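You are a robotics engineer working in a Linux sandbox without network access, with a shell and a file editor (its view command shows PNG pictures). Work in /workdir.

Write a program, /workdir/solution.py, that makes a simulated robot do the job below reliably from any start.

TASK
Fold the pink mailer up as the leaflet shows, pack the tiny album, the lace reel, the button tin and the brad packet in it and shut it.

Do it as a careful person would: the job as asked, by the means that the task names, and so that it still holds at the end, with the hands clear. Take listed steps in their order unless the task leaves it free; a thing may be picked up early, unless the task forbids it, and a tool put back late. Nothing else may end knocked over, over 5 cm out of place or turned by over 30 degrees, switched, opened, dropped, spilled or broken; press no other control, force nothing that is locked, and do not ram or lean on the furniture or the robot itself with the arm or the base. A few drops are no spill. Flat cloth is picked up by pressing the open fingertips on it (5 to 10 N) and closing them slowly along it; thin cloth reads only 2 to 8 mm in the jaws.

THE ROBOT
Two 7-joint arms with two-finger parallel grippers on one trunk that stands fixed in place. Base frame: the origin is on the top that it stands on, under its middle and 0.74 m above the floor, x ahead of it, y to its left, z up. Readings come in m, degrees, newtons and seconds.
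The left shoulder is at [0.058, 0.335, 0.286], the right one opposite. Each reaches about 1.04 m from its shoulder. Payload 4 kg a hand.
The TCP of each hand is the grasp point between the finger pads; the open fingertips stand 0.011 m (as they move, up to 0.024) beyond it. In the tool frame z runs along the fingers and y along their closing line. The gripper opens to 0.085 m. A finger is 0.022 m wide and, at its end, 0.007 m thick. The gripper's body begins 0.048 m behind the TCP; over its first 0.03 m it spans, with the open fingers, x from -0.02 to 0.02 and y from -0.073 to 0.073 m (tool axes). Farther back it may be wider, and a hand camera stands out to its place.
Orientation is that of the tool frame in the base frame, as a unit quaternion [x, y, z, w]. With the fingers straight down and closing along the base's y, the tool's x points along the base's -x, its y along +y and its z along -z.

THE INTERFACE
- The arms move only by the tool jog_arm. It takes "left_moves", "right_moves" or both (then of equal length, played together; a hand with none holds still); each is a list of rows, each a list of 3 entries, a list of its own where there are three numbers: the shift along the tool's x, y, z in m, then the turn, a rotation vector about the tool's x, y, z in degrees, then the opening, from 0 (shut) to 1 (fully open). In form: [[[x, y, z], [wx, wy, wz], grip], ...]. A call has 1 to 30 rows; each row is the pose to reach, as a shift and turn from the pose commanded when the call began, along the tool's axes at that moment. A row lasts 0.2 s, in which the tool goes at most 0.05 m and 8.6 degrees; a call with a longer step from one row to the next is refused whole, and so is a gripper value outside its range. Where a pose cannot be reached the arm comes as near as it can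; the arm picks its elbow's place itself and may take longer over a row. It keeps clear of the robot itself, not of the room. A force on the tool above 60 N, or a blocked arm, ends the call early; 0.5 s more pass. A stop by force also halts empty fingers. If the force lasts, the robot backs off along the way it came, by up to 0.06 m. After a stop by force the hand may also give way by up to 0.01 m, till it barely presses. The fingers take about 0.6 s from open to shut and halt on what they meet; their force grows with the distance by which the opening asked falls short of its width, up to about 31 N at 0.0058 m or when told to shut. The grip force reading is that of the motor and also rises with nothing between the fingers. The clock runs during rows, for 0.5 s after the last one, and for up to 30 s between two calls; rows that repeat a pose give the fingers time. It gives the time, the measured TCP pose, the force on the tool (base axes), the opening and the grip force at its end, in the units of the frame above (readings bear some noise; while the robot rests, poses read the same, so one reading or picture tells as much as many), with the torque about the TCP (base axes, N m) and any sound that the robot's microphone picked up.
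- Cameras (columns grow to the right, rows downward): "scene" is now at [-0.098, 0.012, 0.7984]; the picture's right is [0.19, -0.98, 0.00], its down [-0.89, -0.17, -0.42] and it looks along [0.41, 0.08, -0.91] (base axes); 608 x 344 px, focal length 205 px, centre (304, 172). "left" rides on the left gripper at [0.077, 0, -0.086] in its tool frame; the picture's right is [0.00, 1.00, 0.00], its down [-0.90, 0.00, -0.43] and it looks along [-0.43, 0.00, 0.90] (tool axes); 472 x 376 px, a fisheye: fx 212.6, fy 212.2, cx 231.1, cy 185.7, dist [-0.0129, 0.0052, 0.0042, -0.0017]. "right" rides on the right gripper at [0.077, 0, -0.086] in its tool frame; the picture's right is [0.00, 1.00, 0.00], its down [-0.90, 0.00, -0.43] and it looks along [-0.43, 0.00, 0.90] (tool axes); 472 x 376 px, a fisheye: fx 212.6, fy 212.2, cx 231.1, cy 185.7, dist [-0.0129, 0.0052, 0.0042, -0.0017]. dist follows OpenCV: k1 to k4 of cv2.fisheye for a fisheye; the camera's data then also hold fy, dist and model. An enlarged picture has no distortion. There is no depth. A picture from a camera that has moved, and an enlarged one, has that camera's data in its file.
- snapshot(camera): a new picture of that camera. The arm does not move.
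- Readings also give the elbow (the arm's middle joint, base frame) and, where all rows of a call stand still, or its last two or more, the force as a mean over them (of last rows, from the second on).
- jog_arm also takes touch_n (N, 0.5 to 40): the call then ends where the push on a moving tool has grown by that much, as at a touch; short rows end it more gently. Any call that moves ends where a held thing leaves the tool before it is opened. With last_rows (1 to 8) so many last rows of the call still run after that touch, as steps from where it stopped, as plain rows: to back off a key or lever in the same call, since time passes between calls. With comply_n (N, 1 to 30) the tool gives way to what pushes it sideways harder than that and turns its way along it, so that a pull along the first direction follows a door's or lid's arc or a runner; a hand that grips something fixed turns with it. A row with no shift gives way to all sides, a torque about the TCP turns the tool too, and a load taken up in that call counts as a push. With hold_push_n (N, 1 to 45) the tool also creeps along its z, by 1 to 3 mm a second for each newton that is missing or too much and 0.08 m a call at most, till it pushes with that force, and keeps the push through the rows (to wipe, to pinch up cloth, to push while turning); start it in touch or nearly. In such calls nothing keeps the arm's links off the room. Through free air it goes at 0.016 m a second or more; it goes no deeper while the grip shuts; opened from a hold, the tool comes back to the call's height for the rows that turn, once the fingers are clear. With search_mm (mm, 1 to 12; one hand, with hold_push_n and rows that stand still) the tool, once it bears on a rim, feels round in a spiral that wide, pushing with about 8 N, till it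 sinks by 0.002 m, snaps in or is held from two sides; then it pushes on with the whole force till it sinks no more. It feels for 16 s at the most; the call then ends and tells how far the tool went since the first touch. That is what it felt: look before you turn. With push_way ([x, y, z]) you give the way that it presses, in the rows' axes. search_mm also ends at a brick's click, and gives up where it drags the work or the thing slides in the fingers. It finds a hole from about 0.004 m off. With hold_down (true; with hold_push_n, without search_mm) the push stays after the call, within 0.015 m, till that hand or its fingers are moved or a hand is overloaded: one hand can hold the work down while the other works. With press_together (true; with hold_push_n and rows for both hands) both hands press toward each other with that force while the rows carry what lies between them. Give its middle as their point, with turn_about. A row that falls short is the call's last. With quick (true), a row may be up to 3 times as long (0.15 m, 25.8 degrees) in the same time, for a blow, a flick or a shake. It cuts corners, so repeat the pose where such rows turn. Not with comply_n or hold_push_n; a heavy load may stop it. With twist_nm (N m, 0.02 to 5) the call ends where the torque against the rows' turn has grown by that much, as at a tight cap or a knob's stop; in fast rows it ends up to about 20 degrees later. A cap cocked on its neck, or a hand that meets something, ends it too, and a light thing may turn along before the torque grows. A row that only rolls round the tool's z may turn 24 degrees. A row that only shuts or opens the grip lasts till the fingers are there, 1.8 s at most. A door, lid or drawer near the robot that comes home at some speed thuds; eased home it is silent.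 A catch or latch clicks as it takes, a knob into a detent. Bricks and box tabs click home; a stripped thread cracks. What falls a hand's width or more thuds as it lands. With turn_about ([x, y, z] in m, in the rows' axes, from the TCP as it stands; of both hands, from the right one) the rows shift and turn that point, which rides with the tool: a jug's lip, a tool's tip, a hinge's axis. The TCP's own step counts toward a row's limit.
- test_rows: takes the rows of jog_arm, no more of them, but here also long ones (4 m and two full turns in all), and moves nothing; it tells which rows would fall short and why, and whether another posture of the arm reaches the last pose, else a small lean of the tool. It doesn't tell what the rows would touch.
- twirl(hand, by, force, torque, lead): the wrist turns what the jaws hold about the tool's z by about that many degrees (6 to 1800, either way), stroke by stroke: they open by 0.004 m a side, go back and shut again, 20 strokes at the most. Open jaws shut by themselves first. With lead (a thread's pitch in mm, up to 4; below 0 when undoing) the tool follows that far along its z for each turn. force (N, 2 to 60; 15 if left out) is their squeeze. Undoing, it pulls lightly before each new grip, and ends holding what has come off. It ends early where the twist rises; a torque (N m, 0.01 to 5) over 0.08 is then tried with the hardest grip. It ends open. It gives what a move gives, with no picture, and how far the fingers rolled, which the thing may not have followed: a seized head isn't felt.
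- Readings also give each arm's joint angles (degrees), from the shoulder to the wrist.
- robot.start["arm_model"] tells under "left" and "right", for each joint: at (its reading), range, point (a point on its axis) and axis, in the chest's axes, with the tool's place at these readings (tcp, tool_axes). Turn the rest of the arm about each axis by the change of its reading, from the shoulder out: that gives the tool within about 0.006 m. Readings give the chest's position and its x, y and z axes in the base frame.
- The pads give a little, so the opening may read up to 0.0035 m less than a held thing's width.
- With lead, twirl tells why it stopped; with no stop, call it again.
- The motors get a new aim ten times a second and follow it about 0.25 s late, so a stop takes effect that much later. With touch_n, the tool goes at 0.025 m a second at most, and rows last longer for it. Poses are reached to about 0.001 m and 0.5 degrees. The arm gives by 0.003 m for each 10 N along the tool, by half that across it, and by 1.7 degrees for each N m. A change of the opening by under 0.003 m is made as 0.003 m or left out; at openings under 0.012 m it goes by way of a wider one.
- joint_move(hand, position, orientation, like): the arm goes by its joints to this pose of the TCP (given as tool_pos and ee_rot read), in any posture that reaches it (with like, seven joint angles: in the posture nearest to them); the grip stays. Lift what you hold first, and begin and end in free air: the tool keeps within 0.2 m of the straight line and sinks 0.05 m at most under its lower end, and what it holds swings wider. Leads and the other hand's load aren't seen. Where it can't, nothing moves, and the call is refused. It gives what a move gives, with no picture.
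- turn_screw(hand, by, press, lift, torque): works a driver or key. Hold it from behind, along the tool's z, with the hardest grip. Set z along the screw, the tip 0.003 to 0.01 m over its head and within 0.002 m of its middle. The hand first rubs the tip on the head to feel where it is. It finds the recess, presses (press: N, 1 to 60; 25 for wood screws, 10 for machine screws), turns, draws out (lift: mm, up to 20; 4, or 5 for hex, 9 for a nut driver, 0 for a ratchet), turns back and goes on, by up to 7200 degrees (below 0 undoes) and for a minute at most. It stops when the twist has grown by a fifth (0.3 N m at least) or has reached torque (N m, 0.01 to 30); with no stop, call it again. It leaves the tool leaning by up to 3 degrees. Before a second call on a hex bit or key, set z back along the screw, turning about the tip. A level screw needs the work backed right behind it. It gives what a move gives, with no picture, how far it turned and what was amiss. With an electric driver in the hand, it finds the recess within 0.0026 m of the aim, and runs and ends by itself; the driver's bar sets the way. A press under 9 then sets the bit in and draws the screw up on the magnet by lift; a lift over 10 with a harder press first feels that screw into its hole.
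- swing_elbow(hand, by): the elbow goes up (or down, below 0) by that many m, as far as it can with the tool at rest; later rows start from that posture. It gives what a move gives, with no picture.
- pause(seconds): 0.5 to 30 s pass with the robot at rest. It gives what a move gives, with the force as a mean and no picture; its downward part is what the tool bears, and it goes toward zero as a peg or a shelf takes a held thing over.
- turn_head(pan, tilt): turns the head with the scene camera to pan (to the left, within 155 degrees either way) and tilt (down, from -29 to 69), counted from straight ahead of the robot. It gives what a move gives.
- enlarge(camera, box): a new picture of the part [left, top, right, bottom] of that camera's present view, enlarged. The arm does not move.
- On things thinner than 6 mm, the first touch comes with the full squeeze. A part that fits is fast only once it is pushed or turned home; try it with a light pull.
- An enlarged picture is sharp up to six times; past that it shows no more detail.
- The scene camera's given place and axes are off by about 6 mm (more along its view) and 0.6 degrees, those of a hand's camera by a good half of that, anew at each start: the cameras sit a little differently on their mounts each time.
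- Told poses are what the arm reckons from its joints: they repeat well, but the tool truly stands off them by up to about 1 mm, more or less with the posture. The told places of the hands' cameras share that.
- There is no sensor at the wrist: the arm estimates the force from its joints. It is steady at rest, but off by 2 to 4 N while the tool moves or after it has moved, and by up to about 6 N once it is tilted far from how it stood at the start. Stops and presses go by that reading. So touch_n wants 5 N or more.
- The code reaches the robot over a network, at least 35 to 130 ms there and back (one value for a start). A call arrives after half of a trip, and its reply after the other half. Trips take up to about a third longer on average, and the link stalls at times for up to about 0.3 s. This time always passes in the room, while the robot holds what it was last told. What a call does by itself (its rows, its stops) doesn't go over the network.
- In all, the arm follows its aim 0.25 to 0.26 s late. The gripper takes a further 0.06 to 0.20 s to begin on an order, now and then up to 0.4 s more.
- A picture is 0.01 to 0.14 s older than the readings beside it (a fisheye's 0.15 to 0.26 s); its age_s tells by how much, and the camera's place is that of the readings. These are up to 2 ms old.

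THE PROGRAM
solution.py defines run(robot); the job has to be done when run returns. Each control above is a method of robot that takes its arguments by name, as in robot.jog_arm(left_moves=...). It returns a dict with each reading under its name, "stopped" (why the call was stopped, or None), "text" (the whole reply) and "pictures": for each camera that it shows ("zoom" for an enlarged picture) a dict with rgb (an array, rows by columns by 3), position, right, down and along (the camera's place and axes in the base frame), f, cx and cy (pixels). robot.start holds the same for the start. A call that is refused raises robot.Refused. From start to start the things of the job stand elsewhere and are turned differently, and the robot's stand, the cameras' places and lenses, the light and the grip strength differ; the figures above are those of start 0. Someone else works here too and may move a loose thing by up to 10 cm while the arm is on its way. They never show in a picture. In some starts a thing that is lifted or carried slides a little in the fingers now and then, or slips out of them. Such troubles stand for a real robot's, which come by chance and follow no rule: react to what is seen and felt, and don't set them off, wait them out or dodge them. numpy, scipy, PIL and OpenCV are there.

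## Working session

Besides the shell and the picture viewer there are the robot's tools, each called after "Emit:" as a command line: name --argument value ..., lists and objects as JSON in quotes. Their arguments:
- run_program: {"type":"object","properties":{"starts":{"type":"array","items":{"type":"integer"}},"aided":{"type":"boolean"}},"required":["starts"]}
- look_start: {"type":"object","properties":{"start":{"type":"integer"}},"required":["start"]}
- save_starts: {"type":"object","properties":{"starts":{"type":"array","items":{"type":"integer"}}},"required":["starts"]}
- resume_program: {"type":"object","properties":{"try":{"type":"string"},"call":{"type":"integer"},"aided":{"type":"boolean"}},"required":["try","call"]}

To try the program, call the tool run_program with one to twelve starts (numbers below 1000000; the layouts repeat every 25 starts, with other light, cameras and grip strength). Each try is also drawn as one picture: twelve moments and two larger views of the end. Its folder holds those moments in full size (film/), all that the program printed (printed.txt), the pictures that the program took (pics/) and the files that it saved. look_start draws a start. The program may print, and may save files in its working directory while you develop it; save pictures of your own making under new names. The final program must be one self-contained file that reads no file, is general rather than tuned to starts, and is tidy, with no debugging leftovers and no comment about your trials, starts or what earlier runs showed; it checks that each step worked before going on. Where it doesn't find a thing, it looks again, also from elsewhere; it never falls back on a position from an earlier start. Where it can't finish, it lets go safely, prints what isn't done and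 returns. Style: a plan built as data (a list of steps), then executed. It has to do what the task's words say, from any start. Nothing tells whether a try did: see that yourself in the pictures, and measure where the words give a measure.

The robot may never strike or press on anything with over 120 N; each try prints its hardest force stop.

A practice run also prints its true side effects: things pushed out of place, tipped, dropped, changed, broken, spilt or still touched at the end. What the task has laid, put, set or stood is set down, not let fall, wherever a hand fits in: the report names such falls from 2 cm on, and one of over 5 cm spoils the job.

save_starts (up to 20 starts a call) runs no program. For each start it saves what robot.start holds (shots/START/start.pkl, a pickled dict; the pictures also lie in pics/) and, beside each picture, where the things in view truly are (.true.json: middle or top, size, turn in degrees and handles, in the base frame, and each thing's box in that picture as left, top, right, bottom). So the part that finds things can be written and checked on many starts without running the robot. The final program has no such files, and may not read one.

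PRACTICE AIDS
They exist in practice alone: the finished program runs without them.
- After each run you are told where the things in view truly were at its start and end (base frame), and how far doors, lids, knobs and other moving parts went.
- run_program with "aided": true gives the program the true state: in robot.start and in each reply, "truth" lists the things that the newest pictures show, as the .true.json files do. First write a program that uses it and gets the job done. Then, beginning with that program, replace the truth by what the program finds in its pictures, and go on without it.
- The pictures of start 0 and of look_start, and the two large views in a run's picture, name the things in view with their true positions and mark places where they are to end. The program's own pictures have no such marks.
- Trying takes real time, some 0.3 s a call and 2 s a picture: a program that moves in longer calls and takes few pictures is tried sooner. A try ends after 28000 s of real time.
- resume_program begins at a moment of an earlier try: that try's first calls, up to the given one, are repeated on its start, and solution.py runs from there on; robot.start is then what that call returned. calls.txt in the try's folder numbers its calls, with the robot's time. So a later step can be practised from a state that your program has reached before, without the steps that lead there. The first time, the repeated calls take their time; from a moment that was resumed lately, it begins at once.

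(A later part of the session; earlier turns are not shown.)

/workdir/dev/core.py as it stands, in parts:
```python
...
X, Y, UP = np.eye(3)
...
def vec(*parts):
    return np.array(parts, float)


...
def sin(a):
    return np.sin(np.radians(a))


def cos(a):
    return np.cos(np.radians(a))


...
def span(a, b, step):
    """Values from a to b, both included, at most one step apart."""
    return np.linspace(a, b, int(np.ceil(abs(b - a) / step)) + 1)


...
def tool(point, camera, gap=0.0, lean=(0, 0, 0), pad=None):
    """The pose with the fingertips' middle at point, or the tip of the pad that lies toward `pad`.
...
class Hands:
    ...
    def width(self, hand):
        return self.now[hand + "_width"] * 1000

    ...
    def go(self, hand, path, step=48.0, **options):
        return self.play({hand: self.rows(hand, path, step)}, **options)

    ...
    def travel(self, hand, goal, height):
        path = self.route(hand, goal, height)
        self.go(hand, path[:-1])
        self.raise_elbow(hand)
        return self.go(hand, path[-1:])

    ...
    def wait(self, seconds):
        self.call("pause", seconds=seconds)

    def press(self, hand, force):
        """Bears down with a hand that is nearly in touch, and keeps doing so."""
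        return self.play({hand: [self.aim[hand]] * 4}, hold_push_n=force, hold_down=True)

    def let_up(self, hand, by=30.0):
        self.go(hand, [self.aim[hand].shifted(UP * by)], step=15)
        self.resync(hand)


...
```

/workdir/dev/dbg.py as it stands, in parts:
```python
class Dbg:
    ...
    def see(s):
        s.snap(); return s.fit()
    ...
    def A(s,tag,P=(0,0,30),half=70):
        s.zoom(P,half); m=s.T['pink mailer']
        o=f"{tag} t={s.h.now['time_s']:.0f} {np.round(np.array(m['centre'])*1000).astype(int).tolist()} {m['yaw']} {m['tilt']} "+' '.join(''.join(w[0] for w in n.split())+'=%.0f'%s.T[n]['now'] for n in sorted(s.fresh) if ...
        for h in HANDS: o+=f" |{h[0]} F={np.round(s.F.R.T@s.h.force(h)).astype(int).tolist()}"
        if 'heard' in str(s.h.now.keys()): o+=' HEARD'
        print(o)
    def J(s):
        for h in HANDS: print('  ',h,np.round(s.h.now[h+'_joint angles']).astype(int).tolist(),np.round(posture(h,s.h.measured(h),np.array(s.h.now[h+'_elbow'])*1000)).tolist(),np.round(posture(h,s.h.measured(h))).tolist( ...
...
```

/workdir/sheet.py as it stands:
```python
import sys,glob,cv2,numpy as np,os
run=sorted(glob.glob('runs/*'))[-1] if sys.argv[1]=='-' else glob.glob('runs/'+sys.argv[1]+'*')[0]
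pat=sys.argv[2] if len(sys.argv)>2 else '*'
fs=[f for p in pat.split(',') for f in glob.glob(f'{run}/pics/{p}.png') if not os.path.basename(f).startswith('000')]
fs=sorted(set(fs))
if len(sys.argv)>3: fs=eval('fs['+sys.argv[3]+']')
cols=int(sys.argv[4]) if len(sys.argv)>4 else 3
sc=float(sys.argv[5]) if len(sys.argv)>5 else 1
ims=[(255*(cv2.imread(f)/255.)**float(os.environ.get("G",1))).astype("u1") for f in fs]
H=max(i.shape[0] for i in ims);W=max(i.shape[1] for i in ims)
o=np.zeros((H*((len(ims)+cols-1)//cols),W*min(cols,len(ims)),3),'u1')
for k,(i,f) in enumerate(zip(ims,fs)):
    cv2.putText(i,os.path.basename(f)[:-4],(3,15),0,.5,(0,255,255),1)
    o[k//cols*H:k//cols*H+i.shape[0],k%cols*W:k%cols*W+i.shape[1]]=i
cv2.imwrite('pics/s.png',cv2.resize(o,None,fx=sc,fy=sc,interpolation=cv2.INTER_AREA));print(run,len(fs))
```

Emit:
resume_program --try "037_start13" --call 61 --aided true

```text
start 13: the program ran to its end; ended at 106 s after 4 calls; force stops 0; side effects: none; picture: runs/038_start13/film.png
truly, at the start (base frame, m): pink mailer middle [0.298, -0.162, 0.002], turned 100.0 degrees; tiny album middle [0.271, 0.174, 0.014], turned 132.0 degrees; pink mailer inside top [0.294, -0.163, 0.003], turned 100.0 degrees; lace reel middle [0.218, 0.24, 0.014], turned 129.0 degrees; button tin middle [0.349, 0.236, 0.014], turned 121.0 degrees; brad packet middle [0.298, 0.3, 0.013], turned 125.0 degrees; pink mailer right front ear middle [0.37, -0.012, 0.002], turned to -0.0 degrees (shut 90.0, open 0.0); pink mailer right outer wall middle [0.273, -0.024, 0.002], turned to 0.0 degrees (shut 90.0, open 0.0); pink mailer front wall middle [0.395, -0.144, 0.002], turned to 0.0 degrees (shut 90.0, open 0.0); pink mailer right wall top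 middle [0.266, 0.012, 0.002], turned to 0.0 degrees (shut 90.0, open 0.0); pink mailer right inner wall middle [0.26, 0.046, 0.002], turned to 0.0 degrees (shut 90.0, open 0.0); wooden goods platter middle [0.285, 0.236, 0.005], turned 129.0 degrees; pink mailer right back ear middle [0.178, -0.047, 0.002], turned to 0.0 degrees (shut 90.0, open 0.0); pink mailer back wall middle [0.201, -0.18, 0.002], turned to -0.0 degrees (shut 90.0, open 0.0); pink mailer left front ear middle [0.419, -0.277, 0.002], turned to -0.0 degrees (shut 90.0, open 0.0); pink mailer left outer wall middle [0.324, -0.301, 0.002], turned to 0.0 degrees (shut 90.0, open 0.0)
truly, at the end (base frame, m): pink mailer middle [0.399, -0.139, 0.002], turned -87.0 degrees; tiny album middle [0.271, 0.174, 0.014], turned 132.0 degrees; pink mailer inside top [0.403, -0.138, 0.003], turned -87.0 degrees; lace reel middle [0.218, 0.24, 0.014], turned 129.0 degrees; button tin middle [0.349, 0.236, 0.014], turned 121.0 degrees; brad packet middle [0.298, 0.3, 0.013], turned 125.0 degrees; pink mailer left inner wall middle [0.39, 0.073, 0.002], turned to 0.5 degrees (shut 90.0, open 0.0); pink mailer left wall top middle [0.391, 0.038, 0.002], turned to -0.5 degrees (shut 90.0, open 0.0); pink mailer left outer wall middle [0.393, 0.002, 0.002], turned to 0.0 degrees (shut 90.0, open 0.0); pink mailer left back ear middle [0.463, -0.001, 0.033], turned to -0.8 degrees (shut 90.0, open 0.0); pink mailer left front ear middle [0.312, -0.008, 0.029], turned to -10.4 degrees (shut 90.0, open 0.0); pink mailer right lid wing middle [0.466, -0.256, 0.132], turned to 16.8 degrees (shut 90.0, open 0.0); pink mailer left lid wing middle [0.462, -0.014, 0.132], turned to 0.1 degrees (shut 90.0, open 0.0); pink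 mailer right back ear middle [0.475, -0.27, 0.033], turned to -0.8 degrees (shut 90.0, open 0.0); pink mailer right inner wall middle [0.409, -0.351, 0.002], turned to 0.1 degrees (shut 90.0, open 0.0); wooden goods platter middle [0.285, 0.236, 0.005], turned 129.0 degrees
truly, parts that move: pink mailer right front ear turns from 90 (shut) to 0 (open) degrees: -0 at the start, -10.6 to -0 on the way, -10.5 at the end; pink mailer right outer wall turns from 90 (shut) to 0 (open) degrees: 0 at the start, 0 to 0.2 on the way, 0 at the end; pink mailer front wall turns from 90 (shut) to 0 (open) degrees: 0 at the start, 0 to 74.7 on the way, 74.3 at the end; pink mailer right wall top turns from 90 (shut) to 0 (open) degrees: 0 at the start, 0 to 0 on the way, 0 at the end; pink mailer right inner wall turns from 90 (shut) to 0 (open) degrees: 0 at the start, 0 to 0.1 on the way, 0.1 at the end; pink mailer right back ear turns from 90 (shut) to 0 (open) degrees: 0 at the start, -10.8 to 0.1 on the way, -0.8 at the end; pink mailer back wall turns from 90 (shut) to 0 (open) degrees: -0 at the start, -0 to 101.7 on the way, 47.3 at the end; pink mailer left front ear turns from 90 (shut) to 0 (open) degrees: -0 at the start, -10.5 to -0 on the way, -10.4 at the end
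left inner wall 0.5; left wall top -0.5; left outer wall 0.0; left back ear -0.8; left front ear -10.4; right lid wing 16.8; left lid wing 0.1; right back ear -0.8; right inner wall 0.1; [ 399.33660883 -138.62572078    0.        ] -87.0
left [-207.    9.   19.]
right [186. 145. 124.]
s t=106 [399, -139, 2] -87.0 0 lfe=-10 rlw=17 |l F=[0, 0, 0] |r F=[-3, 4, 0]
left inner wall 0.5; left wall top -0.5; left outer wall 0.0; left back ear -0.8; left front ear -10.4; right lid wing 16.8; left lid wing 0.1; right back ear -0.8; right inner wall 0.1;
```

```bash
cd /workdir; python3 sheet.py - '*' ':' 2 1; ls runs/038_start13/pics
```

```text
runs/038_start13 4
082_scene.json
082_scene.png
083_zoom.json
083_zoom.png
084_left.json
084_left.png
085_right.json
085_right.png
```

View /workdir/pics/s.png

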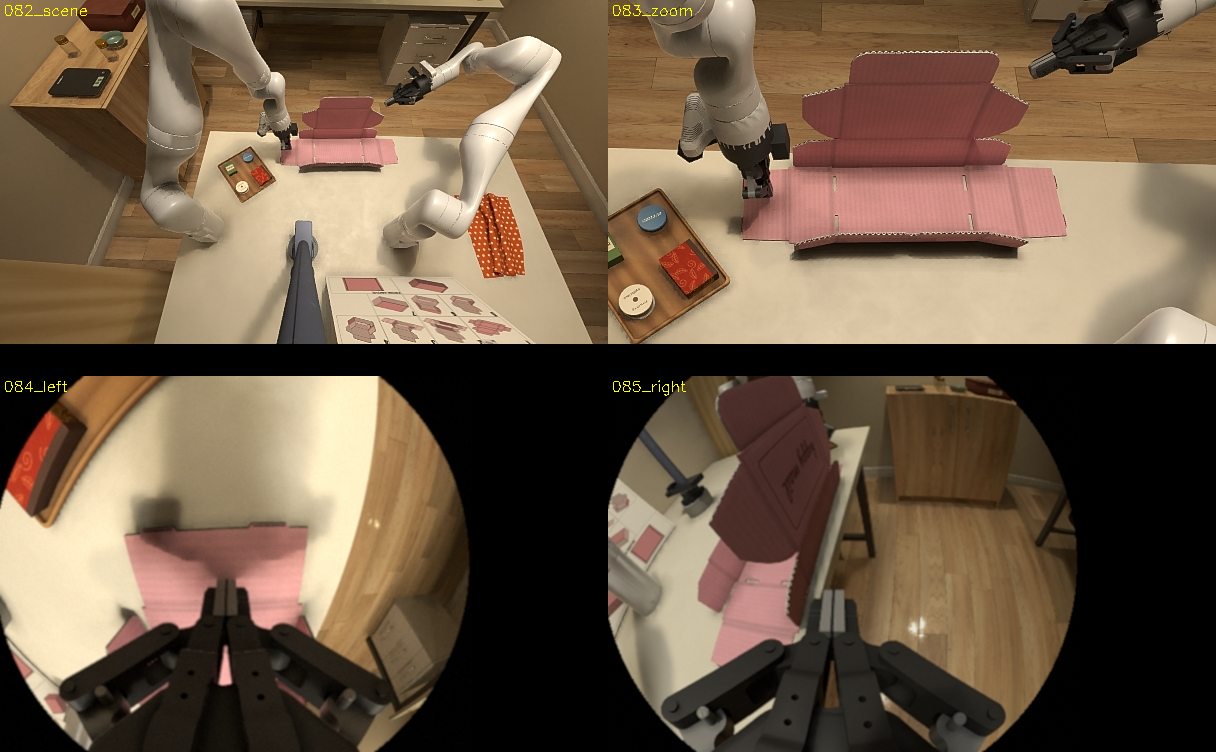

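```bash
cd /workdir; cat >> dev/dbg.py <<'E'
def arc(hinge,out,a,r): return np.asarray(hinge,float)+out*r*cos(a)+UP*r*sin(a)
E
cat > dev/e5.py <<'E'
def ear(F,s,w,beta,a,r=42,z=36):
    H=vec(s*105,w*(66.5+45*cos(beta)),0)
    e=s*X*cos(a)-w*Y*sin(a); n=-s*X*sin(a)-w*Y*cos(a)
    lean=s*X*np.interp(a,[0,90,150],[40,30,25])+(-Y*np.interp(a,[30,120],[0,15]) if w>0 else 0)
    return F(tool(H+r*e-13*n+UP*z,s*X,0,lean))
def run(robot):
    d=Dbg(robot); h=d.h; F=d.see()
    h.travel('left',F(tool((-40,-10,4),-X,40,-X*10)),110); h.press('left',30); F=d.see(); d.A('held',half=80); d.J()
    for w,beta in ((1,82),(-1,74)):
        P=lambda a,**k: ear(F,1,w,beta,a,**k)
        if w>0: h.travel('right',P(-20,r=100),100)
        else: h.go('right',[P(-30,z=110),P(-30)])
        d.J()
        h.go('right',[P(a) for a in span(-20,60,15)]); d.A('60',(90,0,50),45)
        h.go('right',[P(a) for a in span(60,155,15)]); d.A('155',(90,0,50),45); d.J()
        h.wait(3)
        h.go('right',[P(a) for a in span(155,60,15)]+[P(60,r=75)]); d.A('free',(90,0,50),45)
        h.go('right',[P(60,r=75,z=110)])
E
cat dev/core.py dev/dbg.py dev/e5.py > solution.py
```

```text
(no output)
```

Emit:
resume_program --try "037_start13" --call 61 --aided true

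```text
start 13: the program ran to its end; ended at 145 s after 26 calls; force stops 0; side effects: swap box is still touched; picture: runs/039_start13/film.png
truly, at the start (base frame, m): pink mailer middle [0.298, -0.162, 0.002], turned 100.0 degrees; tiny album middle [0.271, 0.174, 0.014], turned 132.0 degrees; pink mailer inside top [0.294, -0.163, 0.003], turned 100.0 degrees; lace reel middle [0.218, 0.24, 0.014], turned 129.0 degrees; button tin middle [0.349, 0.236, 0.014], turned 121.0 degrees; brad packet middle [0.298, 0.3, 0.013], turned 125.0 degrees; pink mailer right front ear middle [0.37, -0.012, 0.002], turned to -0.0 degrees (shut 90.0, open 0.0); pink mailer right outer wall middle [0.273, -0.024, 0.002], turned to 0.0 degrees (shut 90.0, open 0.0); pink mailer front wall middle [0.395, -0.144, 0.002], turned to 0.0 degrees (shut 90.0, open 0.0); pink mailer right wall top middle [0.266, 0.012, 0.002], turned to 0.0 degrees (shut 90.0, open 0.0); pink mailer right inner wall middle [0.26, 0.046, 0.002], turned to 0.0 degrees (shut 90.0, open 0.0); wooden goods platter middle [0.285, 0.236, 0.005], turned 129.0 degrees; pink mailer right back ear middle [0.178, -0.047, 0.002], turned to 0.0 degrees (shut 90.0, open 0.0); pink mailer back wall middle [0.201, -0.18, 0.002], turned to -0.0 degrees (shut 90.0, open 0.0); pink mailer left front ear middle [0.419, -0.277, 0.002], turned to -0.0 degrees (shut 90.0, open 0.0); pink mailer left outer wall middle [0.324, -0.301, 0.002], turned to 0.0 degrees (shut 90.0, open 0.0)
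truly, at the end (base frame, m): pink mailer middle [0.402, -0.144, 0.002], turned -88.0 degrees; tiny album middle [0.271, 0.174, 0.014], turned 132.0 degrees; pink mailer inside top [0.406, -0.144, 0.003], turned -88.0 degrees; lace reel middle [0.218, 0.24, 0.014], turned 129.0 degrees; button tin middle [0.349, 0.236, 0.014], turned 121.0 degrees; brad packet middle [0.298, 0.3, 0.013], turned 125.0 degrees; pink mailer front wall middle [0.322, -0.147, 0.031], turned to 66.4 degrees (shut 90.0, open 0.0); pink mailer left outer wall middle [0.397, -0.003, 0.002], turned to 0.1 degrees (shut 90.0, open 0.0); pink mailer back wall middle [0.476, -0.142, 0.033], turned to 76.7 degrees (shut 90.0, open 0.0); pink mailer right lid wing middle [0.469, -0.248, 0.133], turned to 67.8 degrees (shut 90.0, open 0.0); pink mailer right front ear middle [0.354, -0.253, 0.042], turned to 86.1 degrees (shut 90.0, open 0.0); pink mailer left front ear middle [0.313, -0.013, 0.028], turned to -10.1 degrees (shut 90.0, open 0.0); pink mailer left back ear middle [0.471, -0.007, 0.032], turned to -0.8 degrees (shut 90.0, open 0.0); pink mailer right back ear middle [0.45, -0.251, 0.039], turned to 83.2 degrees (shut 90.0, open 0.0); pink mailer right wall top middle [0.408, -0.321, 0.002], turned to 0.1 degrees (shut 90.0, open 0.0); pink mailer left wall top middle [0.396, 0.033, 0.002], turned to -0.5 degrees (shut 90.0, open 0.0)
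truly, parts that move: pink mailer right front ear turns from 90 (shut) to 0 (open) degrees: -0 at the start, -10.5 to 151.5 on the way, 86.1 at the end; pink mailer right outer wall turns from 90 (shut) to 0 (open) degrees: 0 at the start, 0 to 0.1 on the way, 0.1 at the end; pink mailer front wall turns from 90 (shut) to 0 (open) degrees: 0 at the start, 0 to 85.5 on the way, 66.4 at the end; pink mailer right wall top turns from 90 (shut) to 0 (open) degrees: 0 at the start, 0 to 0.1 on the way, 0.1 at the end; pink mailer right inner wall turns from 90 (shut) to 0 (open) degrees: 0 at the start, 0 to 0.1 on the way, 0.1 at the end; pink mailer right back ear turns from 90 (shut) to 0 (open) degrees: 0 at the start, -0.8 to 145.9 on the way, 83.2 at the end; pink mailer back wall turns from 90 (shut) to 0 (open) degrees: -0 at the start, -0 to 91.2 on the way, 76.7 at the end; pink mailer left front ear turns from 90 (shut) to 0 (open) degrees: -0 at the start, -10.4 to -0 on the way, -10.1 at the end
held t=112 [401, -143, 2] -88.0 0 bw=83 fw=72 lfe=-10 l=10 rlw=17 |l F=[-10, -6, 28] |r F=[-3, 4, -1]
   left [58, 46, 16, 96, -31, 35, -116] [499.0, 34.0, 118.0] [499.0, 31.0, 132.0]
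   right [-30, 68, -12, 57, -34, 100, 123] [646.0, 100.0, 122.0] [646.0, 104.0, 128.0]
   left [58, 47, 16, 96, -31, 35, -116] [500.0, 35.0, 118.0] [500.0, 32.0, 132.0]
   right [-18, 53, 12, 91, -48, 70, -30] [521.0, 69.0, -31.0] [521.0, 64.0, -36.0]
60 t=122 [401, -143, 2] -88.0 0 bw=91 fw=72 lfe=-10 rbe=54 rlw=17 |l F=[-9, -6, 27] |r F=[1, 4, 0]
155 t=124 [401, -143, 2] -88.0 0 bw=77 fw=72 lfe=-10 l=9 rbe=146 rlw=121 |l F=[-9, -6, 27] |r F=[3, 2, -1]
   left [58, 47, 16, 96, -31, 35, -116] [500.0, 35.0, 118.0] [500.0, 32.0, 132.0]
   right [-7, 34, -2, 133, -90, 25, 4] [310.0, 24.0, 4.0] [310.0, 27.0, 4.0]
free t=130 [401, -144, 2] -88.0 0 bw=77 fw=72 lfe=-10 rbe=83 rfe=-10 rlw=68 |l F=[-9, -5, 27] |r F=[-1, 3, -1]
   left [58, 47, 16, 96, -31, 35, -116] [501.0, 35.0, 118.0] [501.0, 32.0, 132.0]
   right [-29, 41, 8, 136, -54, 47, 1] [292.0, 46.0, 0.0] [292.0, 42.0, -4.0]
60 t=135 [402, -144, 2] -88.0 0 bw=77 fw=86 lfe=-10 rbe=83 rfe=50 |l F=[-10, -6, 29] |r F=[0, 0, -1]
155 t=137 [402, -144, 2] -88.0 0 bw=77 fw=67 lfe=-10 rbe=83 rfe=151 |l F=[-9, -6, 29] |r F=[-1, 2, -1]
   left [58, 47, 16, 96, -31, 35, -116] [501.0, 35.0, 118.0] [501.0, 32.0, 132.0]
   right [-2, 32, 6, 134, -60, 33, -25] [304.0, 32.0, -26.0] [304.0, 30.0, -28.0]
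free t=144 [402, -144, 2] -88.0 0 bw=77 fw=66 lfe=-10 rbe=83 rfe=86 |l F=[-9, -6, 29] |r F=[-1, 3, 0]
```

```bash
cd /workdir; python3 sheet.py - '*zoom' ':' 3 .7
```

```text
runs/039_start13 7
```

View /workdir/pics/s.png

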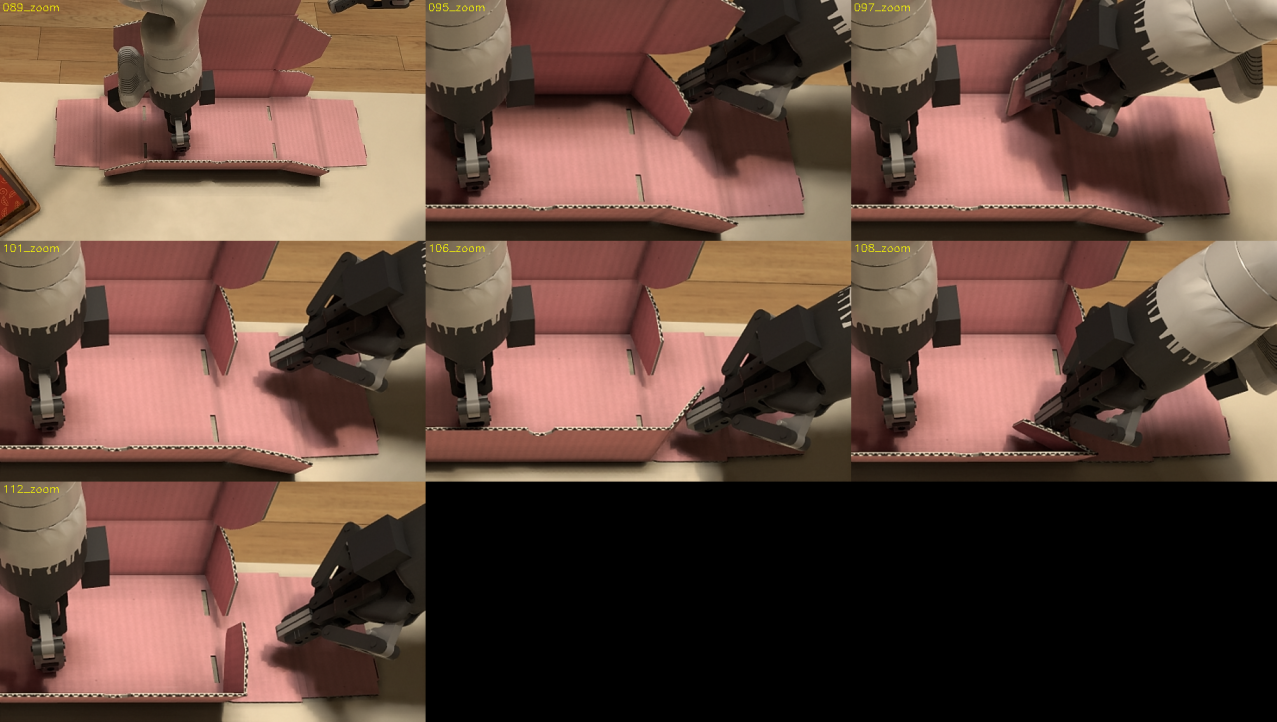

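```bash
cd /workdir; tail -2 runs/039_start13/calls.txt; cat > dev/e5.py <<'E'
def ear(F,s,w,beta,a,r=42,z=36):
    H=vec(s*105,w*(66.5+45*cos(beta)),0)
    e=s*X*cos(a)-w*Y*sin(a); n=-s*X*sin(a)-w*Y*cos(a)
    lean=s*X*np.interp(a,[0,60,150],[50,45,15])+(-Y*np.interp(a,[0,90],[0,28]) if w>0 else 0)
    if w<0: lean=s*X*15
    return F(tool(H+r*e-13*n+UP*z,s*X,0,lean))
def run(robot):
    d=Dbg(robot,dict(left=40,right=0)); h=d.h; F=d.see()
    h.let_up('left'); h.travel('left',F(tool((-180,-10,120),-X,0,-X*15)),110)
    h.travel('right',F(tool((40,-10,4),X,40,X*10)),120); h.press('right',30); F=d.see(); d.A('held',half=80); d.J()
    for w,beta in ((1,77),(-1,68)):
        P=lambda a,**k: ear(F,-1,w,beta,a,**k)
        if w>0: h.go('left',[P(0,r=130,z=100),P(-20,r=100)])
        else: h.go('left',[P(-35,z=110),P(-35)])
        h.go('left',[P(a) for a in span(-20,155,15)]); d.A('155',(-90,0,50),45); d.J()
        h.wait(3)
        h.go('left',[P(a) for a in span(155,60,15)]+[P(60,r=75)]); d.A('free',(-90,0,50),45)
        h.go('left',[P(60,r=75,z=110)])
E
cat dev/core.py dev/dbg.py dev/e5.py > solution.py
```

```text
86 143.6 s enlarge
87 144.6 s jog_arm
```

Emit:
resume_program --try "039_start13" --call 87 --aided true

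```text
start 13: the program ran to its end; ended at 184 s after 23 calls; force stops 0; side effects: swap box is still touched; picture: runs/040_start13/film.png
truly, at the start (base frame, m): pink mailer middle [0.298, -0.162, 0.002], turned 100.0 degrees; tiny album middle [0.271, 0.174, 0.014], turned 132.0 degrees; pink mailer inside top [0.294, -0.163, 0.003], turned 100.0 degrees; lace reel middle [0.218, 0.24, 0.014], turned 129.0 degrees; button tin middle [0.349, 0.236, 0.014], turned 121.0 degrees; brad packet middle [0.298, 0.3, 0.013], turned 125.0 degrees; pink mailer right front ear middle [0.37, -0.012, 0.002], turned to -0.0 degrees (shut 90.0, open 0.0); pink mailer right outer wall middle [0.273, -0.024, 0.002], turned to 0.0 degrees (shut 90.0, open 0.0); pink mailer front wall middle [0.395, -0.144, 0.002], turned to 0.0 degrees (shut 90.0, open 0.0); pink mailer right wall top middle [0.266, 0.012, 0.002], turned to 0.0 degrees (shut 90.0, open 0.0); pink mailer right inner wall middle [0.26, 0.046, 0.002], turned to 0.0 degrees (shut 90.0, open 0.0); wooden goods platter middle [0.285, 0.236, 0.005], turned 129.0 degrees; pink mailer right back ear middle [0.178, -0.047, 0.002], turned to 0.0 degrees (shut 90.0, open 0.0); pink mailer back wall middle [0.201, -0.18, 0.002], turned to -0.0 degrees (shut 90.0, open 0.0); pink mailer left front ear middle [0.419, -0.277, 0.002], turned to -0.0 degrees (shut 90.0, open 0.0); pink mailer left outer wall middle [0.324, -0.301, 0.002], turned to 0.0 degrees (shut 90.0, open 0.0)
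truly, at the end (base frame, m): pink mailer middle [0.402, -0.143, 0.002], turned -88.0 degrees; tiny album middle [0.271, 0.174, 0.014], turned 132.0 degrees; pink mailer inside top [0.406, -0.143, 0.003], turned -88.0 degrees; lace reel middle [0.218, 0.24, 0.014], turned 129.0 degrees; button tin middle [0.349, 0.236, 0.014], turned 121.0 degrees; brad packet middle [0.298, 0.3, 0.013], turned 125.0 degrees; pink mailer right front ear middle [0.353, -0.252, 0.043], turned to 86.0 degrees (shut 90.0, open 0.0); pink mailer front wall middle [0.322, -0.146, 0.031], turned to 64.1 degrees (shut 90.0, open 0.0); pink mailer right back ear middle [0.453, -0.25, 0.04], turned to 83.2 degrees (shut 90.0, open 0.0); pink mailer back wall middle [0.478, -0.14, 0.033], turned to 74.2 degrees (shut 90.0, open 0.0); pink mailer right outer wall middle [0.408, -0.284, 0.002], turned to 0.1 degrees (shut 90.0, open 0.0); pink mailer left front ear middle [0.345, -0.04, 0.043], turned to 88.4 degrees (shut 90.0, open 0.0); pink mailer left lid wing middle [0.491, -0.018, 0.13], turned to 0.1 degrees (shut 90.0, open 0.0); pink mailer left back ear middle [0.444, -0.034, 0.04], turned to 85.6 degrees (shut 90.0, open 0.0); pink mailer right wall top middle [0.409, -0.32, 0.002], turned to 0.1 degrees (shut 90.0, open 0.0); pink mailer left wall top middle [0.396, 0.034, 0.002], turned to -0.5 degrees (shut 90.0, open 0.0)
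truly, parts that move: pink mailer right front ear turns from 90 (shut) to 0 (open) degrees: -0 at the start, -10.5 to 151.5 on the way, 86 at the end; pink mailer right outer wall turns from 90 (shut) to 0 (open) degrees: 0 at the start, 0 to 0.1 on the way, 0.1 at the end; pink mailer front wall turns from 90 (shut) to 0 (open) degrees: 0 at the start, 0 to 85.5 on the way, 64.1 at the end; pink mailer right wall top turns from 90 (shut) to 0 (open) degrees: 0 at the start, 0 to 0.1 on the way, 0.1 at the end; pink mailer right inner wall turns from 90 (shut) to 0 (open) degrees: 0 at the start, 0 to 0.1 on the way, 0.1 at the end; pink mailer right back ear turns from 90 (shut) to 0 (open) degrees: 0 at the start, -0.8 to 145.9 on the way, 83.2 at the end; pink mailer back wall turns from 90 (shut) to 0 (open) degrees: -0 at the start, -0 to 91.2 on the way, 74.2 at the end; pink mailer left front ear turns from 90 (shut) to 0 (open) degrees: -0 at the start, -10.4 to 155.2 on the way, 88.4 at the end
   STOP stopped in row 2 (left hand): the held thing left the tool; the commanded pose is now the measured one
held t=154 [402, -144, 2] -88.0 0 bw=76 fw=66 rbe=83 rfe=86 rlw=68 |l F=[1, 0, 2] |r F=[3, -2, 32]
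   left [46, 24, 17, 114, -31, 39, -98] [415.0, 39.0, 100.0] [415.0, 36.0, 109.0]
   right [24, 36, 14, 126, -47, 25, -57] [351.0, 24.0, -59.0] [351.0, 20.0, -74.0]
155 t=162 [402, -143, 2] -88.0 0 bw=74 fw=66 lbe=150 l=8 rbe=83 rfe=86 |l F=[1, 0, 1] |r F=[3, -2, 30]
   left [72, 42, 25, 117, -174, 5, 24] [396.0, 5.0, -38.0] [396.0, 15.0, -106.0]
   right [24, 36, 14, 126, -47, 25, -57] [351.0, 24.0, -59.0] [351.0, 20.0, -73.0]
free t=168 [402, -143, 2] -88.0 0 bw=74 fw=66 lbe=86 lfe=-10 rbe=83 rfe=86 |l F=[1, 0, 3] |r F=[3, -2, 29]
155 t=177 [402, -143, 2] -88.0 0 bw=74 fw=65 lbe=86 lfe=155 rbe=83 rfe=86 |l F=[0, -1, 2] |r F=[3, -2, 29]
   left [64, 38, 22, 110, -50, 31, -97] [432.0, 30.0, 98.0] [432.0, 23.0, 119.0]
   right [25, 36, 14, 126, -47, 25, -58] [351.0, 24.0, -60.0] [351.0, 20.0, -74.0]
free t=183 [402, -143, 2] -88.0 0 bw=74 fw=64 lbe=86 lfe=88 rbe=83 rfe=86 |l F=[0, -2, -1] |r F=[3, -2, 29]
```

```bash
cd /workdir; python3 sheet.py - '*zoom' ':' 3 .7; tail -1 runs/040*/calls.txt
```

```text
runs/040_start13 5
110 184.1 s jog_arm
```

View /workdir/pics/s.png

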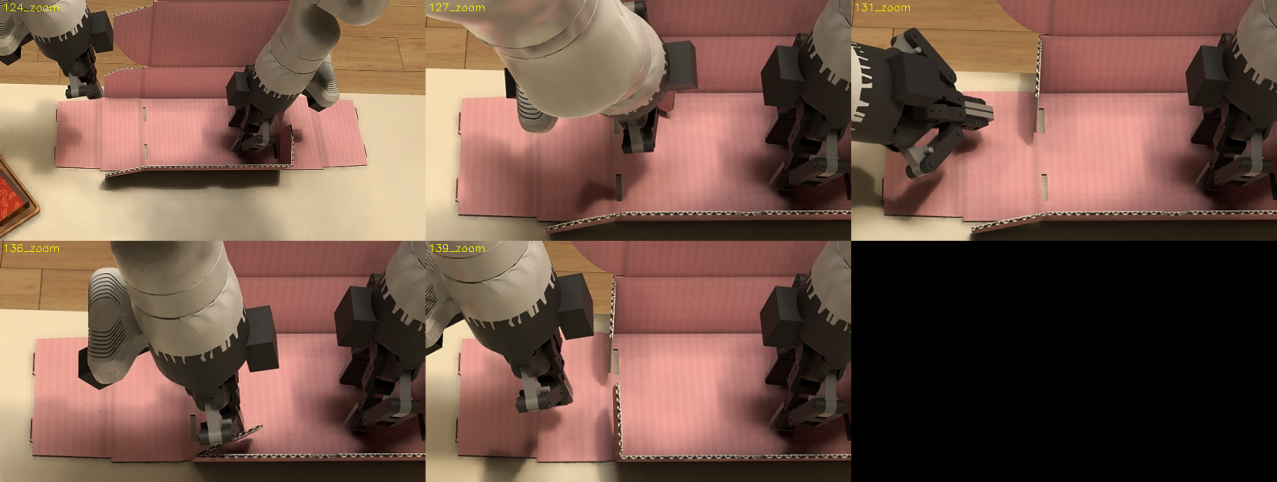

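```bash
cd /workdir; cat > dev/e6.py <<'E'
def dirn(s,a): return s*X*cos(a)+UP*sin(a)
def side(d,s,hand,cam,y0=-5,ly=0):
    h=d.h; F=d.see(); out=s*X; Z=(s*130,0,50)
    hook=lambda a,r,z=0,l=8: F(tool(arc(vec(s*176.6,y0,0),out,a,r)+UP*z,cam,40,out*l,out))
    h.travel(hand,hook(0,80,20),110); d.J()
    h.go(hand,[hook(0,75,5),hook(0,74,-.3)],step=20)
    h.go(hand,[hook(0,57,-.3)]*2+[hook(a,57) for a in span(5,60,5)],step=5); d.A('hooked',Z,55)
    h.go(hand,[hook(a,55,0,20) for a in span(60,135,10)]); d.A('135',Z,55)
    h.go(hand,[hook(a,57,0,20) for a in span(135,55,15)]+[hook(50,95,0,20)]); d.A('free',Z,55)
    def roll(th,ps,r,gap,lean):
        c=vec(s*108.4,y0,1.5)+64.8*dirn(s,th)+6.8*dirn(s,th+ps/2)+r*dirn(s,th+ps)+1.5*dirn(s,th+ps-90)+out*7*max(0,cos(th+ps-90))
        return F(tool(c,cam,gap,out*lean-Y*ly*min(1,th/60),-out))
    h.go(hand,[roll(0,30,85,0,30)]*3+[roll(0,30,52,0,30),roll(5,60,52,0,30),roll(25,70,52,0,28),roll(50,72,50,30,22)],step=15); d.A('50',Z,55)
    h.go(hand,[roll(75,75,48,60,15),roll(90,80,46,70,8),roll(91,92,45,70,4)],step=10); d.A('90',Z,55); d.J()
    h.go(hand,[roll(91,110,45,66,0),roll(91,130,46,55,0)],step=8); d.A('130',Z,55)
    sq=lambda g,z: F(tool(vec(s*110.5,y0,z),cam,g,-Y*ly,out))
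    h.go(hand,[sq(g,z) for g,z in ((48,38),(42,33),(36,29),(30,26),(24,24),(18,23),(12,22),(8,22),(0,22),(0,22),(0,22))][:8]+[F(tool(vec(s*105,y0,22),cam,0,-Y*ly))]*4); d.A('sq',Z,55); print(h.width(hand))
    h.go(hand,[F(tool(vec(s*105,y0,22),cam,30,-Y*ly))]*4); d.A('open',Z,55)
    h.go(hand,[F(tool(vec(s*105,y0,100),cam,30,-Y*ly))]); d.A('up',Z,55)
def run(robot):
    d=Dbg(robot,dict(right=40,left=0)); side(d,-1,'left',-Y)
E
cat dev/core.py dev/dbg.py dev/e6.py > solution.py
```

```text
(no output)
```

Emit:
resume_program --try "040_start13" --call 110 --aided true

```text
start 13: the program ran to its end; ended at 220 s after 24 calls; force stops 0; side effects: swap box is still touched; picture: runs/041_start13/film.png
truly, at the start (base frame, m): pink mailer middle [0.298, -0.162, 0.002], turned 100.0 degrees; tiny album middle [0.271, 0.174, 0.014], turned 132.0 degrees; pink mailer inside top [0.294, -0.163, 0.003], turned 100.0 degrees; lace reel middle [0.218, 0.24, 0.014], turned 129.0 degrees; button tin middle [0.349, 0.236, 0.014], turned 121.0 degrees; brad packet middle [0.298, 0.3, 0.013], turned 125.0 degrees; pink mailer right front ear middle [0.37, -0.012, 0.002], turned to -0.0 degrees (shut 90.0, open 0.0); pink mailer right outer wall middle [0.273, -0.024, 0.002], turned to 0.0 degrees (shut 90.0, open 0.0); pink mailer front wall middle [0.395, -0.144, 0.002], turned to 0.0 degrees (shut 90.0, open 0.0); pink mailer right wall top middle [0.266, 0.012, 0.002], turned to 0.0 degrees (shut 90.0, open 0.0); pink mailer right inner wall middle [0.26, 0.046, 0.002], turned to 0.0 degrees (shut 90.0, open 0.0); wooden goods platter middle [0.285, 0.236, 0.005], turned 129.0 degrees; pink mailer right back ear middle [0.178, -0.047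, 0.002], turned to 0.0 degrees (shut 90.0, open 0.0); pink mailer back wall middle [0.201, -0.18, 0.002], turned to -0.0 degrees (shut 90.0, open 0.0); pink mailer left front ear middle [0.419, -0.277, 0.002], turned to -0.0 degrees (shut 90.0, open 0.0); pink mailer left outer wall middle [0.324, -0.301, 0.002], turned to 0.0 degrees (shut 90.0, open 0.0)
truly, at the end (base frame, m): pink mailer middle [0.403, -0.143, 0.002], turned -88.0 degrees; tiny album middle [0.271, 0.174, 0.014], turned 132.0 degrees; pink mailer inside top [0.407, -0.143, 0.003], turned -88.0 degrees; lace reel middle [0.218, 0.24, 0.014], turned 129.0 degrees; button tin middle [0.349, 0.236, 0.014], turned 121.0 degrees; brad packet middle [0.298, 0.3, 0.013], turned 125.0 degrees; pink mailer right front ear middle [0.354, -0.252, 0.043], turned to 86.0 degrees (shut 90.0, open 0.0); pink mailer front wall middle [0.322, -0.146, 0.031], turned to 64.2 degrees (shut 90.0, open 0.0); pink mailer right back ear middle [0.453, -0.25, 0.04], turned to 83.1 degrees (shut 90.0, open 0.0); pink mailer left front ear middle [0.346, -0.039, 0.043], turned to 88.4 degrees (shut 90.0, open 0.0); pink mailer back wall middle [0.478, -0.14, 0.033], turned to 74.2 degrees (shut 90.0, open 0.0); pink mailer left back ear middle [0.445, -0.034, 0.04], turned to 85.5 degrees (shut 90.0, open 0.0); pink mailer right outer wall middle [0.408, -0.284, 0.002], turned to 0.1 degrees (shut 90.0, open 0.0); pink mailer left lid wing middle [0.491, -0.018, 0.13], turned to 0.1 degrees (shut 90.0, open 0.0); pink mailer left inner wall middle [0.395, 0.049, 0.032], turned to 66.1 degrees (shut 90.0, open 0.0); pink mailer left outer wall middle [0.397, -0.002, 0.002], turned to 0.3 degrees (shut 90.0, open 0.0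)
truly, parts that move: pink mailer right front ear turns from 90 (shut) to 0 (open) degrees: -0 at the start, -0 to 86.1 on the way, 86 at the end; pink mailer right outer wall turns from 90 (shut) to 0 (open) degrees: 0 at the start, 0 to 0.1 on the way, 0.1 at the end; pink mailer front wall turns from 90 (shut) to 0 (open) degrees: 0 at the start, 0 to 66.4 on the way, 64.2 at the end; pink mailer right wall top turns from 90 (shut) to 0 (open) degrees: 0 at the start, 0 to 0.1 on the way, 0.1 at the end; pink mailer right inner wall turns from 90 (shut) to 0 (open) degrees: 0 at the start, 0 to 0.1 on the way, 0.1 at the end; pink mailer right back ear turns from 90 (shut) to 0 (open) degrees: 0 at the start, 0 to 83.2 on the way, 83.1 at the end; pink mailer back wall turns from 90 (shut) to 0 (open) degrees: -0 at the start, -0 to 76.7 on the way, 74.2 at the end; pink mailer left front ear turns from 90 (shut) to 0 (open) degrees: -0 at the start, -10.1 to 155.2 on the way, 88.4 at the end
   left [24, 35, -9, 119, -5, 23, 152] [384.0, 23.0, -149.0] [384.0, 23.0, -164.0]
   right [25, 36, 14, 126, -47, 25, -58] [351.0, 24.0, -60.0] [351.0, 20.0, -74.0]
hooked t=201 [403, -143, 2] -88.0 0 bw=74 fw=64 lbe=86 lfe=88 liw=53 lwt=4 rbe=83 rfe=86 |l F=[-12, -4, 14] |r F=[3, -2, 29]
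135 t=203 [403, -143, 2] -88.0 0 bw=74 fw=64 lbe=86 lfe=88 liw=131 low=4 lwt=10 rbe=83 rfe=86 |l F=[-1, 0, 2] |r F=[3, -2, 29]
free t=206 [403, -143, 2] -88.0 0 bw=74 fw=64 lfe=88 liw=66 rbe=83 rfe=86 |l F=[1, 0, 0] |r F=[3, -2, 29]
50 t=210 [403, -143, 2] -88.0 0 bw=74 fw=64 lbe=86 lfe=88 liw=66 rbe=83 rfe=86 |l F=[1, 0, 0] |r F=[3, -2, 29]
90 t=213 [403, -143, 2] -88.0 0 bw=74 fw=64 lbe=86 lfe=88 liw=66 rbe=83 rfe=86 |l F=[-1, -1, 0] |r F=[2, -2, 29]
   left [34, 41, -22, 95, 17, 44, 116] [501.0, 44.0, -114.0] [501.0, 43.0, -133.0]
   right [25, 36, 14, 126, -47, 25, -58] [351.0, 24.0, -60.0] [351.0, 20.0, -74.0]
130 t=214 [403, -143, 2] -88.0 0 bw=74 fw=64 lbe=86 lfe=88 liw=66 rbe=83 rfe=86 |l F=[0, 0, 2] |r F=[3, -2, 29]
sq t=217 [403, -143, 2] -88.0 0 bw=74 fw=64 lbe=86 lfe=90 liw=66 rbe=83 rfe=86 |l F=[1, -1, 2] |r F=[3, -2, 29]
2.7
open t=219 [403, -143, 2] -88.0 0 bw=74 fw=64 lbe=86 lfe=88 liw=66 rbe=83 rfe=86 |l F=[1, -1, 2] |r F=[3, -2, 29]
up t=220 [403, -143, 2] -88.0 0 bw=74 fw=64 lbe=86 lfe=88 liw=66 rbe=83 rfe=86 |l F=[0, 0, 0] |r F=[3, -2, 28]
```

```bash
cd /workdir; python3 sheet.py - '*zoom' ':' 3 .7; tail -1 runs/041*/calls.txt
```

```text
runs/041_start13 9
134 220.2 s enlarge
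```

View /workdir/pics/s.png

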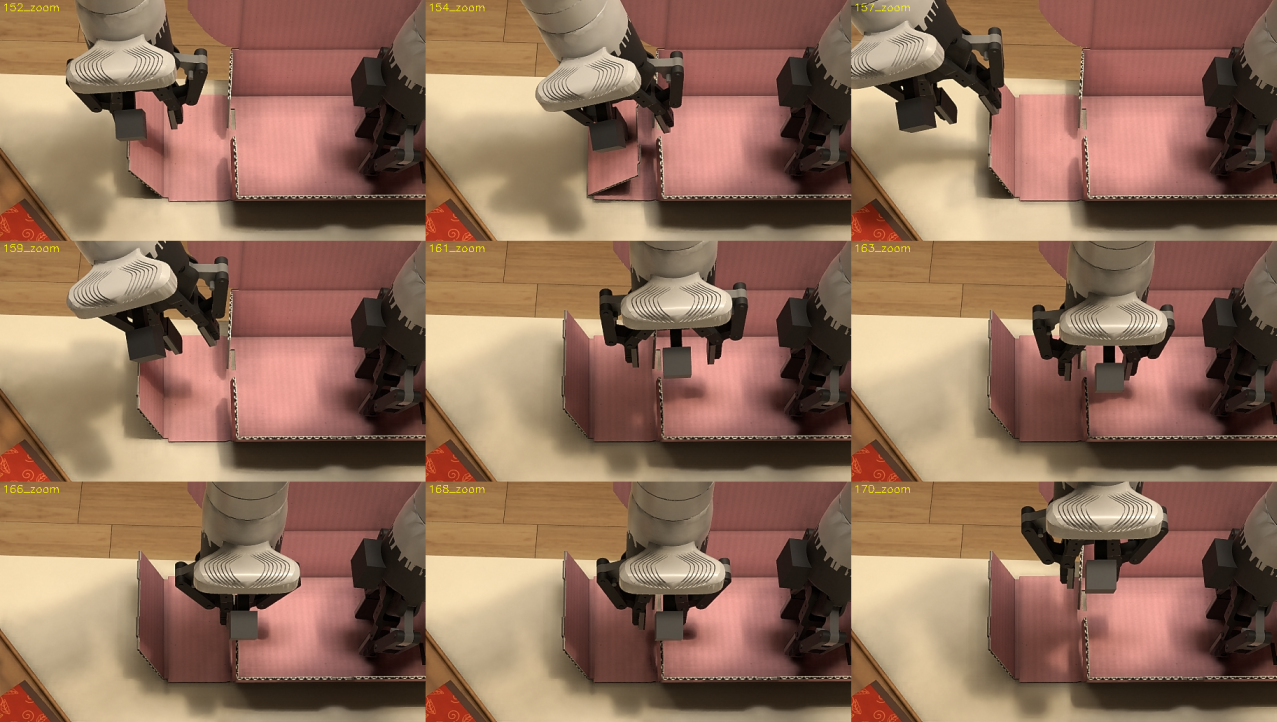

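```bash
cd /workdir; cat > dev/e6.py <<'E'
def dirn(s,a): return s*X*cos(a)+UP*sin(a)
def side(d,s,hand,cam,y0=-5,ly=0):
    h=d.h; F=d.see(); out=s*X; Z=(s*130,0,50)
    hook=lambda a,r,z=0,l=8: F(tool(arc(vec(s*108.4,y0,0),out,a,r)+UP*z,cam,40,out*l,out))
    h.travel(hand,hook(0,148,20),110)
    h.go(hand,[hook(0,143,5),hook(0,142,-.3)],step=20)
    h.go(hand,[hook(0,125,-.3)]*2+[hook(a,125) for a in span(2.5,45,2.5)],step=6); d.A('hooked',Z,55)
    h.go(hand,[hook(a,122,0,20) for a in span(45,102,8)]); d.A('102',Z,55)
    h.go(hand,[hook(a,124,0,20) for a in span(102,40,15)]+[hook(35,165,0,20)]); d.A('free',Z,55)
    lift=lambda a,r,g: F(tool(arc(vec(s*108.4,y0,0),out,a,r)+out*8,cam,g,out*25-Y*ly*min(1,a/70),-out))
    def roll(a,r,gap,lean):
        c=vec(s*106,y0,70)+r*dirn(s,a)+1.5*dirn(s,a-90)+out*7*max(0,cos(a-90))
        return F(tool(c,cam,gap,out*lean-Y*ly,-out))
    h.go(hand,[lift(30,160,0)]*3+[lift(30,122,0)]+[lift(a,120,0) for a in span(40,90,10)],step=25); d.A('90',Z,55)
    h.go(hand,[roll(110,50,30,22),roll(130,48,50,15),roll(155,46,66,8),roll(180,45,70,4)],step=10); d.A('180',Z,55); d.J()
    h.go(hand,[roll(200,45,66,0),roll(222,46,52,0)],step=8); d.A('222',Z,55)
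    sq=lambda g,z: F(tool(vec(s*110.5,y0,z),cam,g,-Y*ly,out))
    h.go(hand,[sq(g,z) for g,z in ((48,38),(42,33),(36,29),(30,26),(24,24),(18,23),(12,22),(8,22))]+[F(tool(vec(s*105,y0,22),cam,0,-Y*ly))]*4); d.A('sq',Z,55); print(h.width(hand))
    h.go(hand,[F(tool(vec(s*105,y0,22),cam,30,-Y*ly))]*4); d.A('open',Z,55)
def run(robot):
    d=Dbg(robot,dict(right=40,left=0)); side(d,-1,'left',-Y)
E
cat dev/core.py dev/dbg.py dev/e6.py > solution.py
```

```text
(no output)
```

Emit:
resume_program --try "040_start13" --call 110 --aided true

```text
start 13: the program ran to its end; ended at 218 s after 22 calls; force stops 0; side effects: swap box is still touched; picture: runs/042_start13/film.png
truly, at the start (base frame, m): pink mailer middle [0.298, -0.162, 0.002], turned 100.0 degrees; tiny album middle [0.271, 0.174, 0.014], turned 132.0 degrees; pink mailer inside top [0.294, -0.163, 0.003], turned 100.0 degrees; lace reel middle [0.218, 0.24, 0.014], turned 129.0 degrees; button tin middle [0.349, 0.236, 0.014], turned 121.0 degrees; brad packet middle [0.298, 0.3, 0.013], turned 125.0 degrees; pink mailer right front ear middle [0.37, -0.012, 0.002], turned to -0.0 degrees (shut 90.0, open 0.0); pink mailer right outer wall middle [0.273, -0.024, 0.002], turned to 0.0 degrees (shut 90.0, open 0.0); pink mailer front wall middle [0.395, -0.144, 0.002], turned to 0.0 degrees (shut 90.0, open 0.0); pink mailer right wall top middle [0.266, 0.012, 0.002], turned to 0.0 degrees (shut 90.0, open 0.0); pink mailer right inner wall middle [0.26, 0.046, 0.002], turned to 0.0 degrees (shut 90.0, open 0.0); wooden goods platter middle [0.285, 0.236, 0.005], turned 129.0 degrees; pink mailer right back ear middle [0.178, -0.047, 0.002], turned to 0.0 degrees (shut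 90.0, open 0.0); pink mailer back wall middle [0.201, -0.18, 0.002], turned to -0.0 degrees (shut 90.0, open 0.0); pink mailer left front ear middle [0.419, -0.277, 0.002], turned to -0.0 degrees (shut 90.0, open 0.0); pink mailer left outer wall middle [0.324, -0.301, 0.002], turned to 0.0 degrees (shut 90.0, open 0.0)
truly, at the end (base frame, m): pink mailer middle [0.403, -0.143, 0.002], turned -88.0 degrees; tiny album middle [0.271, 0.174, 0.014], turned 132.0 degrees; pink mailer inside top [0.407, -0.143, 0.003], turned -88.0 degrees; lace reel middle [0.218, 0.24, 0.014], turned 129.0 degrees; button tin middle [0.349, 0.236, 0.014], turned 121.0 degrees; brad packet middle [0.298, 0.3, 0.013], turned 125.0 degrees; pink mailer left front ear middle [0.346, -0.039, 0.043], turned to 88.4 degrees (shut 90.0, open 0.0); pink mailer left back ear middle [0.445, -0.034, 0.04], turned to 85.5 degrees (shut 90.0, open 0.0); pink mailer left outer wall middle [0.397, -0.002, 0.002], turned to 0.2 degrees (shut 90.0, open 0.0); pink mailer right front ear middle [0.354, -0.252, 0.043], turned to 86.0 degrees (shut 90.0, open 0.0); pink mailer front wall middle [0.322, -0.146, 0.031], turned to 64.7 degrees (shut 90.0, open 0.0); pink mailer left wall top middle [0.396, 0.034, 0.002], turned to 4.4 degrees (shut 90.0, open 0.0); pink mailer right back ear middle [0.453, -0.25, 0.04], turned to 83.1 degrees (shut 90.0, open 0.0); pink mailer back wall middle [0.478, -0.14, 0.033], turned to 74.2 degrees (shut 90.0, open 0.0); pink mailer right outer wall middle [0.408, -0.284, 0.002], turned to 0.1 degrees (shut 90.0, open 0.0); pink mailer left inner wall middle [0.394, 0.069, 0.005], turned to 0.2 degrees (shut 90.0, open 0.0)
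truly, parts that move: pink mailer right front ear turns from 90 (shut) to 0 (open) degrees: -0 at the start, -0 to 86 on the way, 86 at the end; pink mailer right outer wall turns from 90 (shut) to 0 (open) degrees: 0 at the start, 0 to 0.1 on the way, 0.1 at the end; pink mailer front wall turns from 90 (shut) to 0 (open) degrees: 0 at the start, 0 to 64.7 on the way, 64.7 at the end; pink mailer right wall top turns from 90 (shut) to 0 (open) degrees: 0 at the start, 0 to 0.1 on the way, 0.1 at the end; pink mailer right inner wall turns from 90 (shut) to 0 (open) degrees: 0 at the start, 0 to 0 on the way, 0 at the end; pink mailer right back ear turns from 90 (shut) to 0 (open) degrees: 0 at the start, 0 to 83.2 on the way, 83.1 at the end; pink mailer back wall turns from 90 (shut) to 0 (open) degrees: -0 at the start, -0 to 74.2 on the way, 74.2 at the end; pink mailer left front ear turns from 90 (shut) to 0 (open) degrees: -0 at the start, -0 to 89.9 on the way, 88.4 at the end
hooked t=202 [403, -143, 2] -88.0 0 bw=74 fw=64 lbe=86 lfe=88 lwt=4 rbe=83 rfe=86 |l F=[0, -1, 1] |r F=[3, -2, 29]
102 t=204 [403, -143, 2] -88.0 0 bw=74 fw=64 lbe=86 lfe=88 l=8 rbe=83 rfe=86 |l F=[1, 0, 1] |r F=[3, -2, 29]
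free t=206 [403, -143, 2] -88.0 0 bw=74 fw=64 lwt=4 rbe=83 rfe=86 |l F=[2, -1, 1] |r F=[2, -1, 28]
90 t=210 [403, -143, 2] -88.0 0 bw=74 fw=64 lbe=86 lfe=88 rbe=83 rfe=86 |l F=[0, 0, 0] |r F=[2, -1, 28]
180 t=212 [403, -143, 2] -88.0 0 bw=74 fw=64 lbe=86 lfe=88 lwt=4 rbe=83 rfe=86 |l F=[0, -1, 1] |r F=[2, -1, 28]
   left [36, 40, -17, 95, 12, 44, 120] [500.0, 44.0, -118.0] [500.0, 43.0, -133.0]
   right [25, 36, 14, 126, -47, 24, -57] [351.0, 24.0, -59.0] [351.0, 19.0, -74.0]
222 t=213 [403, -143, 2] -88.0 0 bw=74 fw=64 lbe=86 lfe=88 lwt=4 rbe=83 rfe=86 |l F=[0, 0, 1] |r F=[2, -1, 28]
sq t=216 [403, -143, 2] -88.0 0 bw=74 fw=65 lbe=86 lfe=90 lwt=4 rbe=83 rfe=86 |l F=[1, 0, 3] |r F=[2, -1, 28]
2.7
open t=218 [403, -143, 2] -88.0 0 bw=74 fw=65 lbe=86 lfe=88 lwt=4 rbe=83 rfe=86 |l F=[1, 0, 2] |r F=[2, -1, 28]
```

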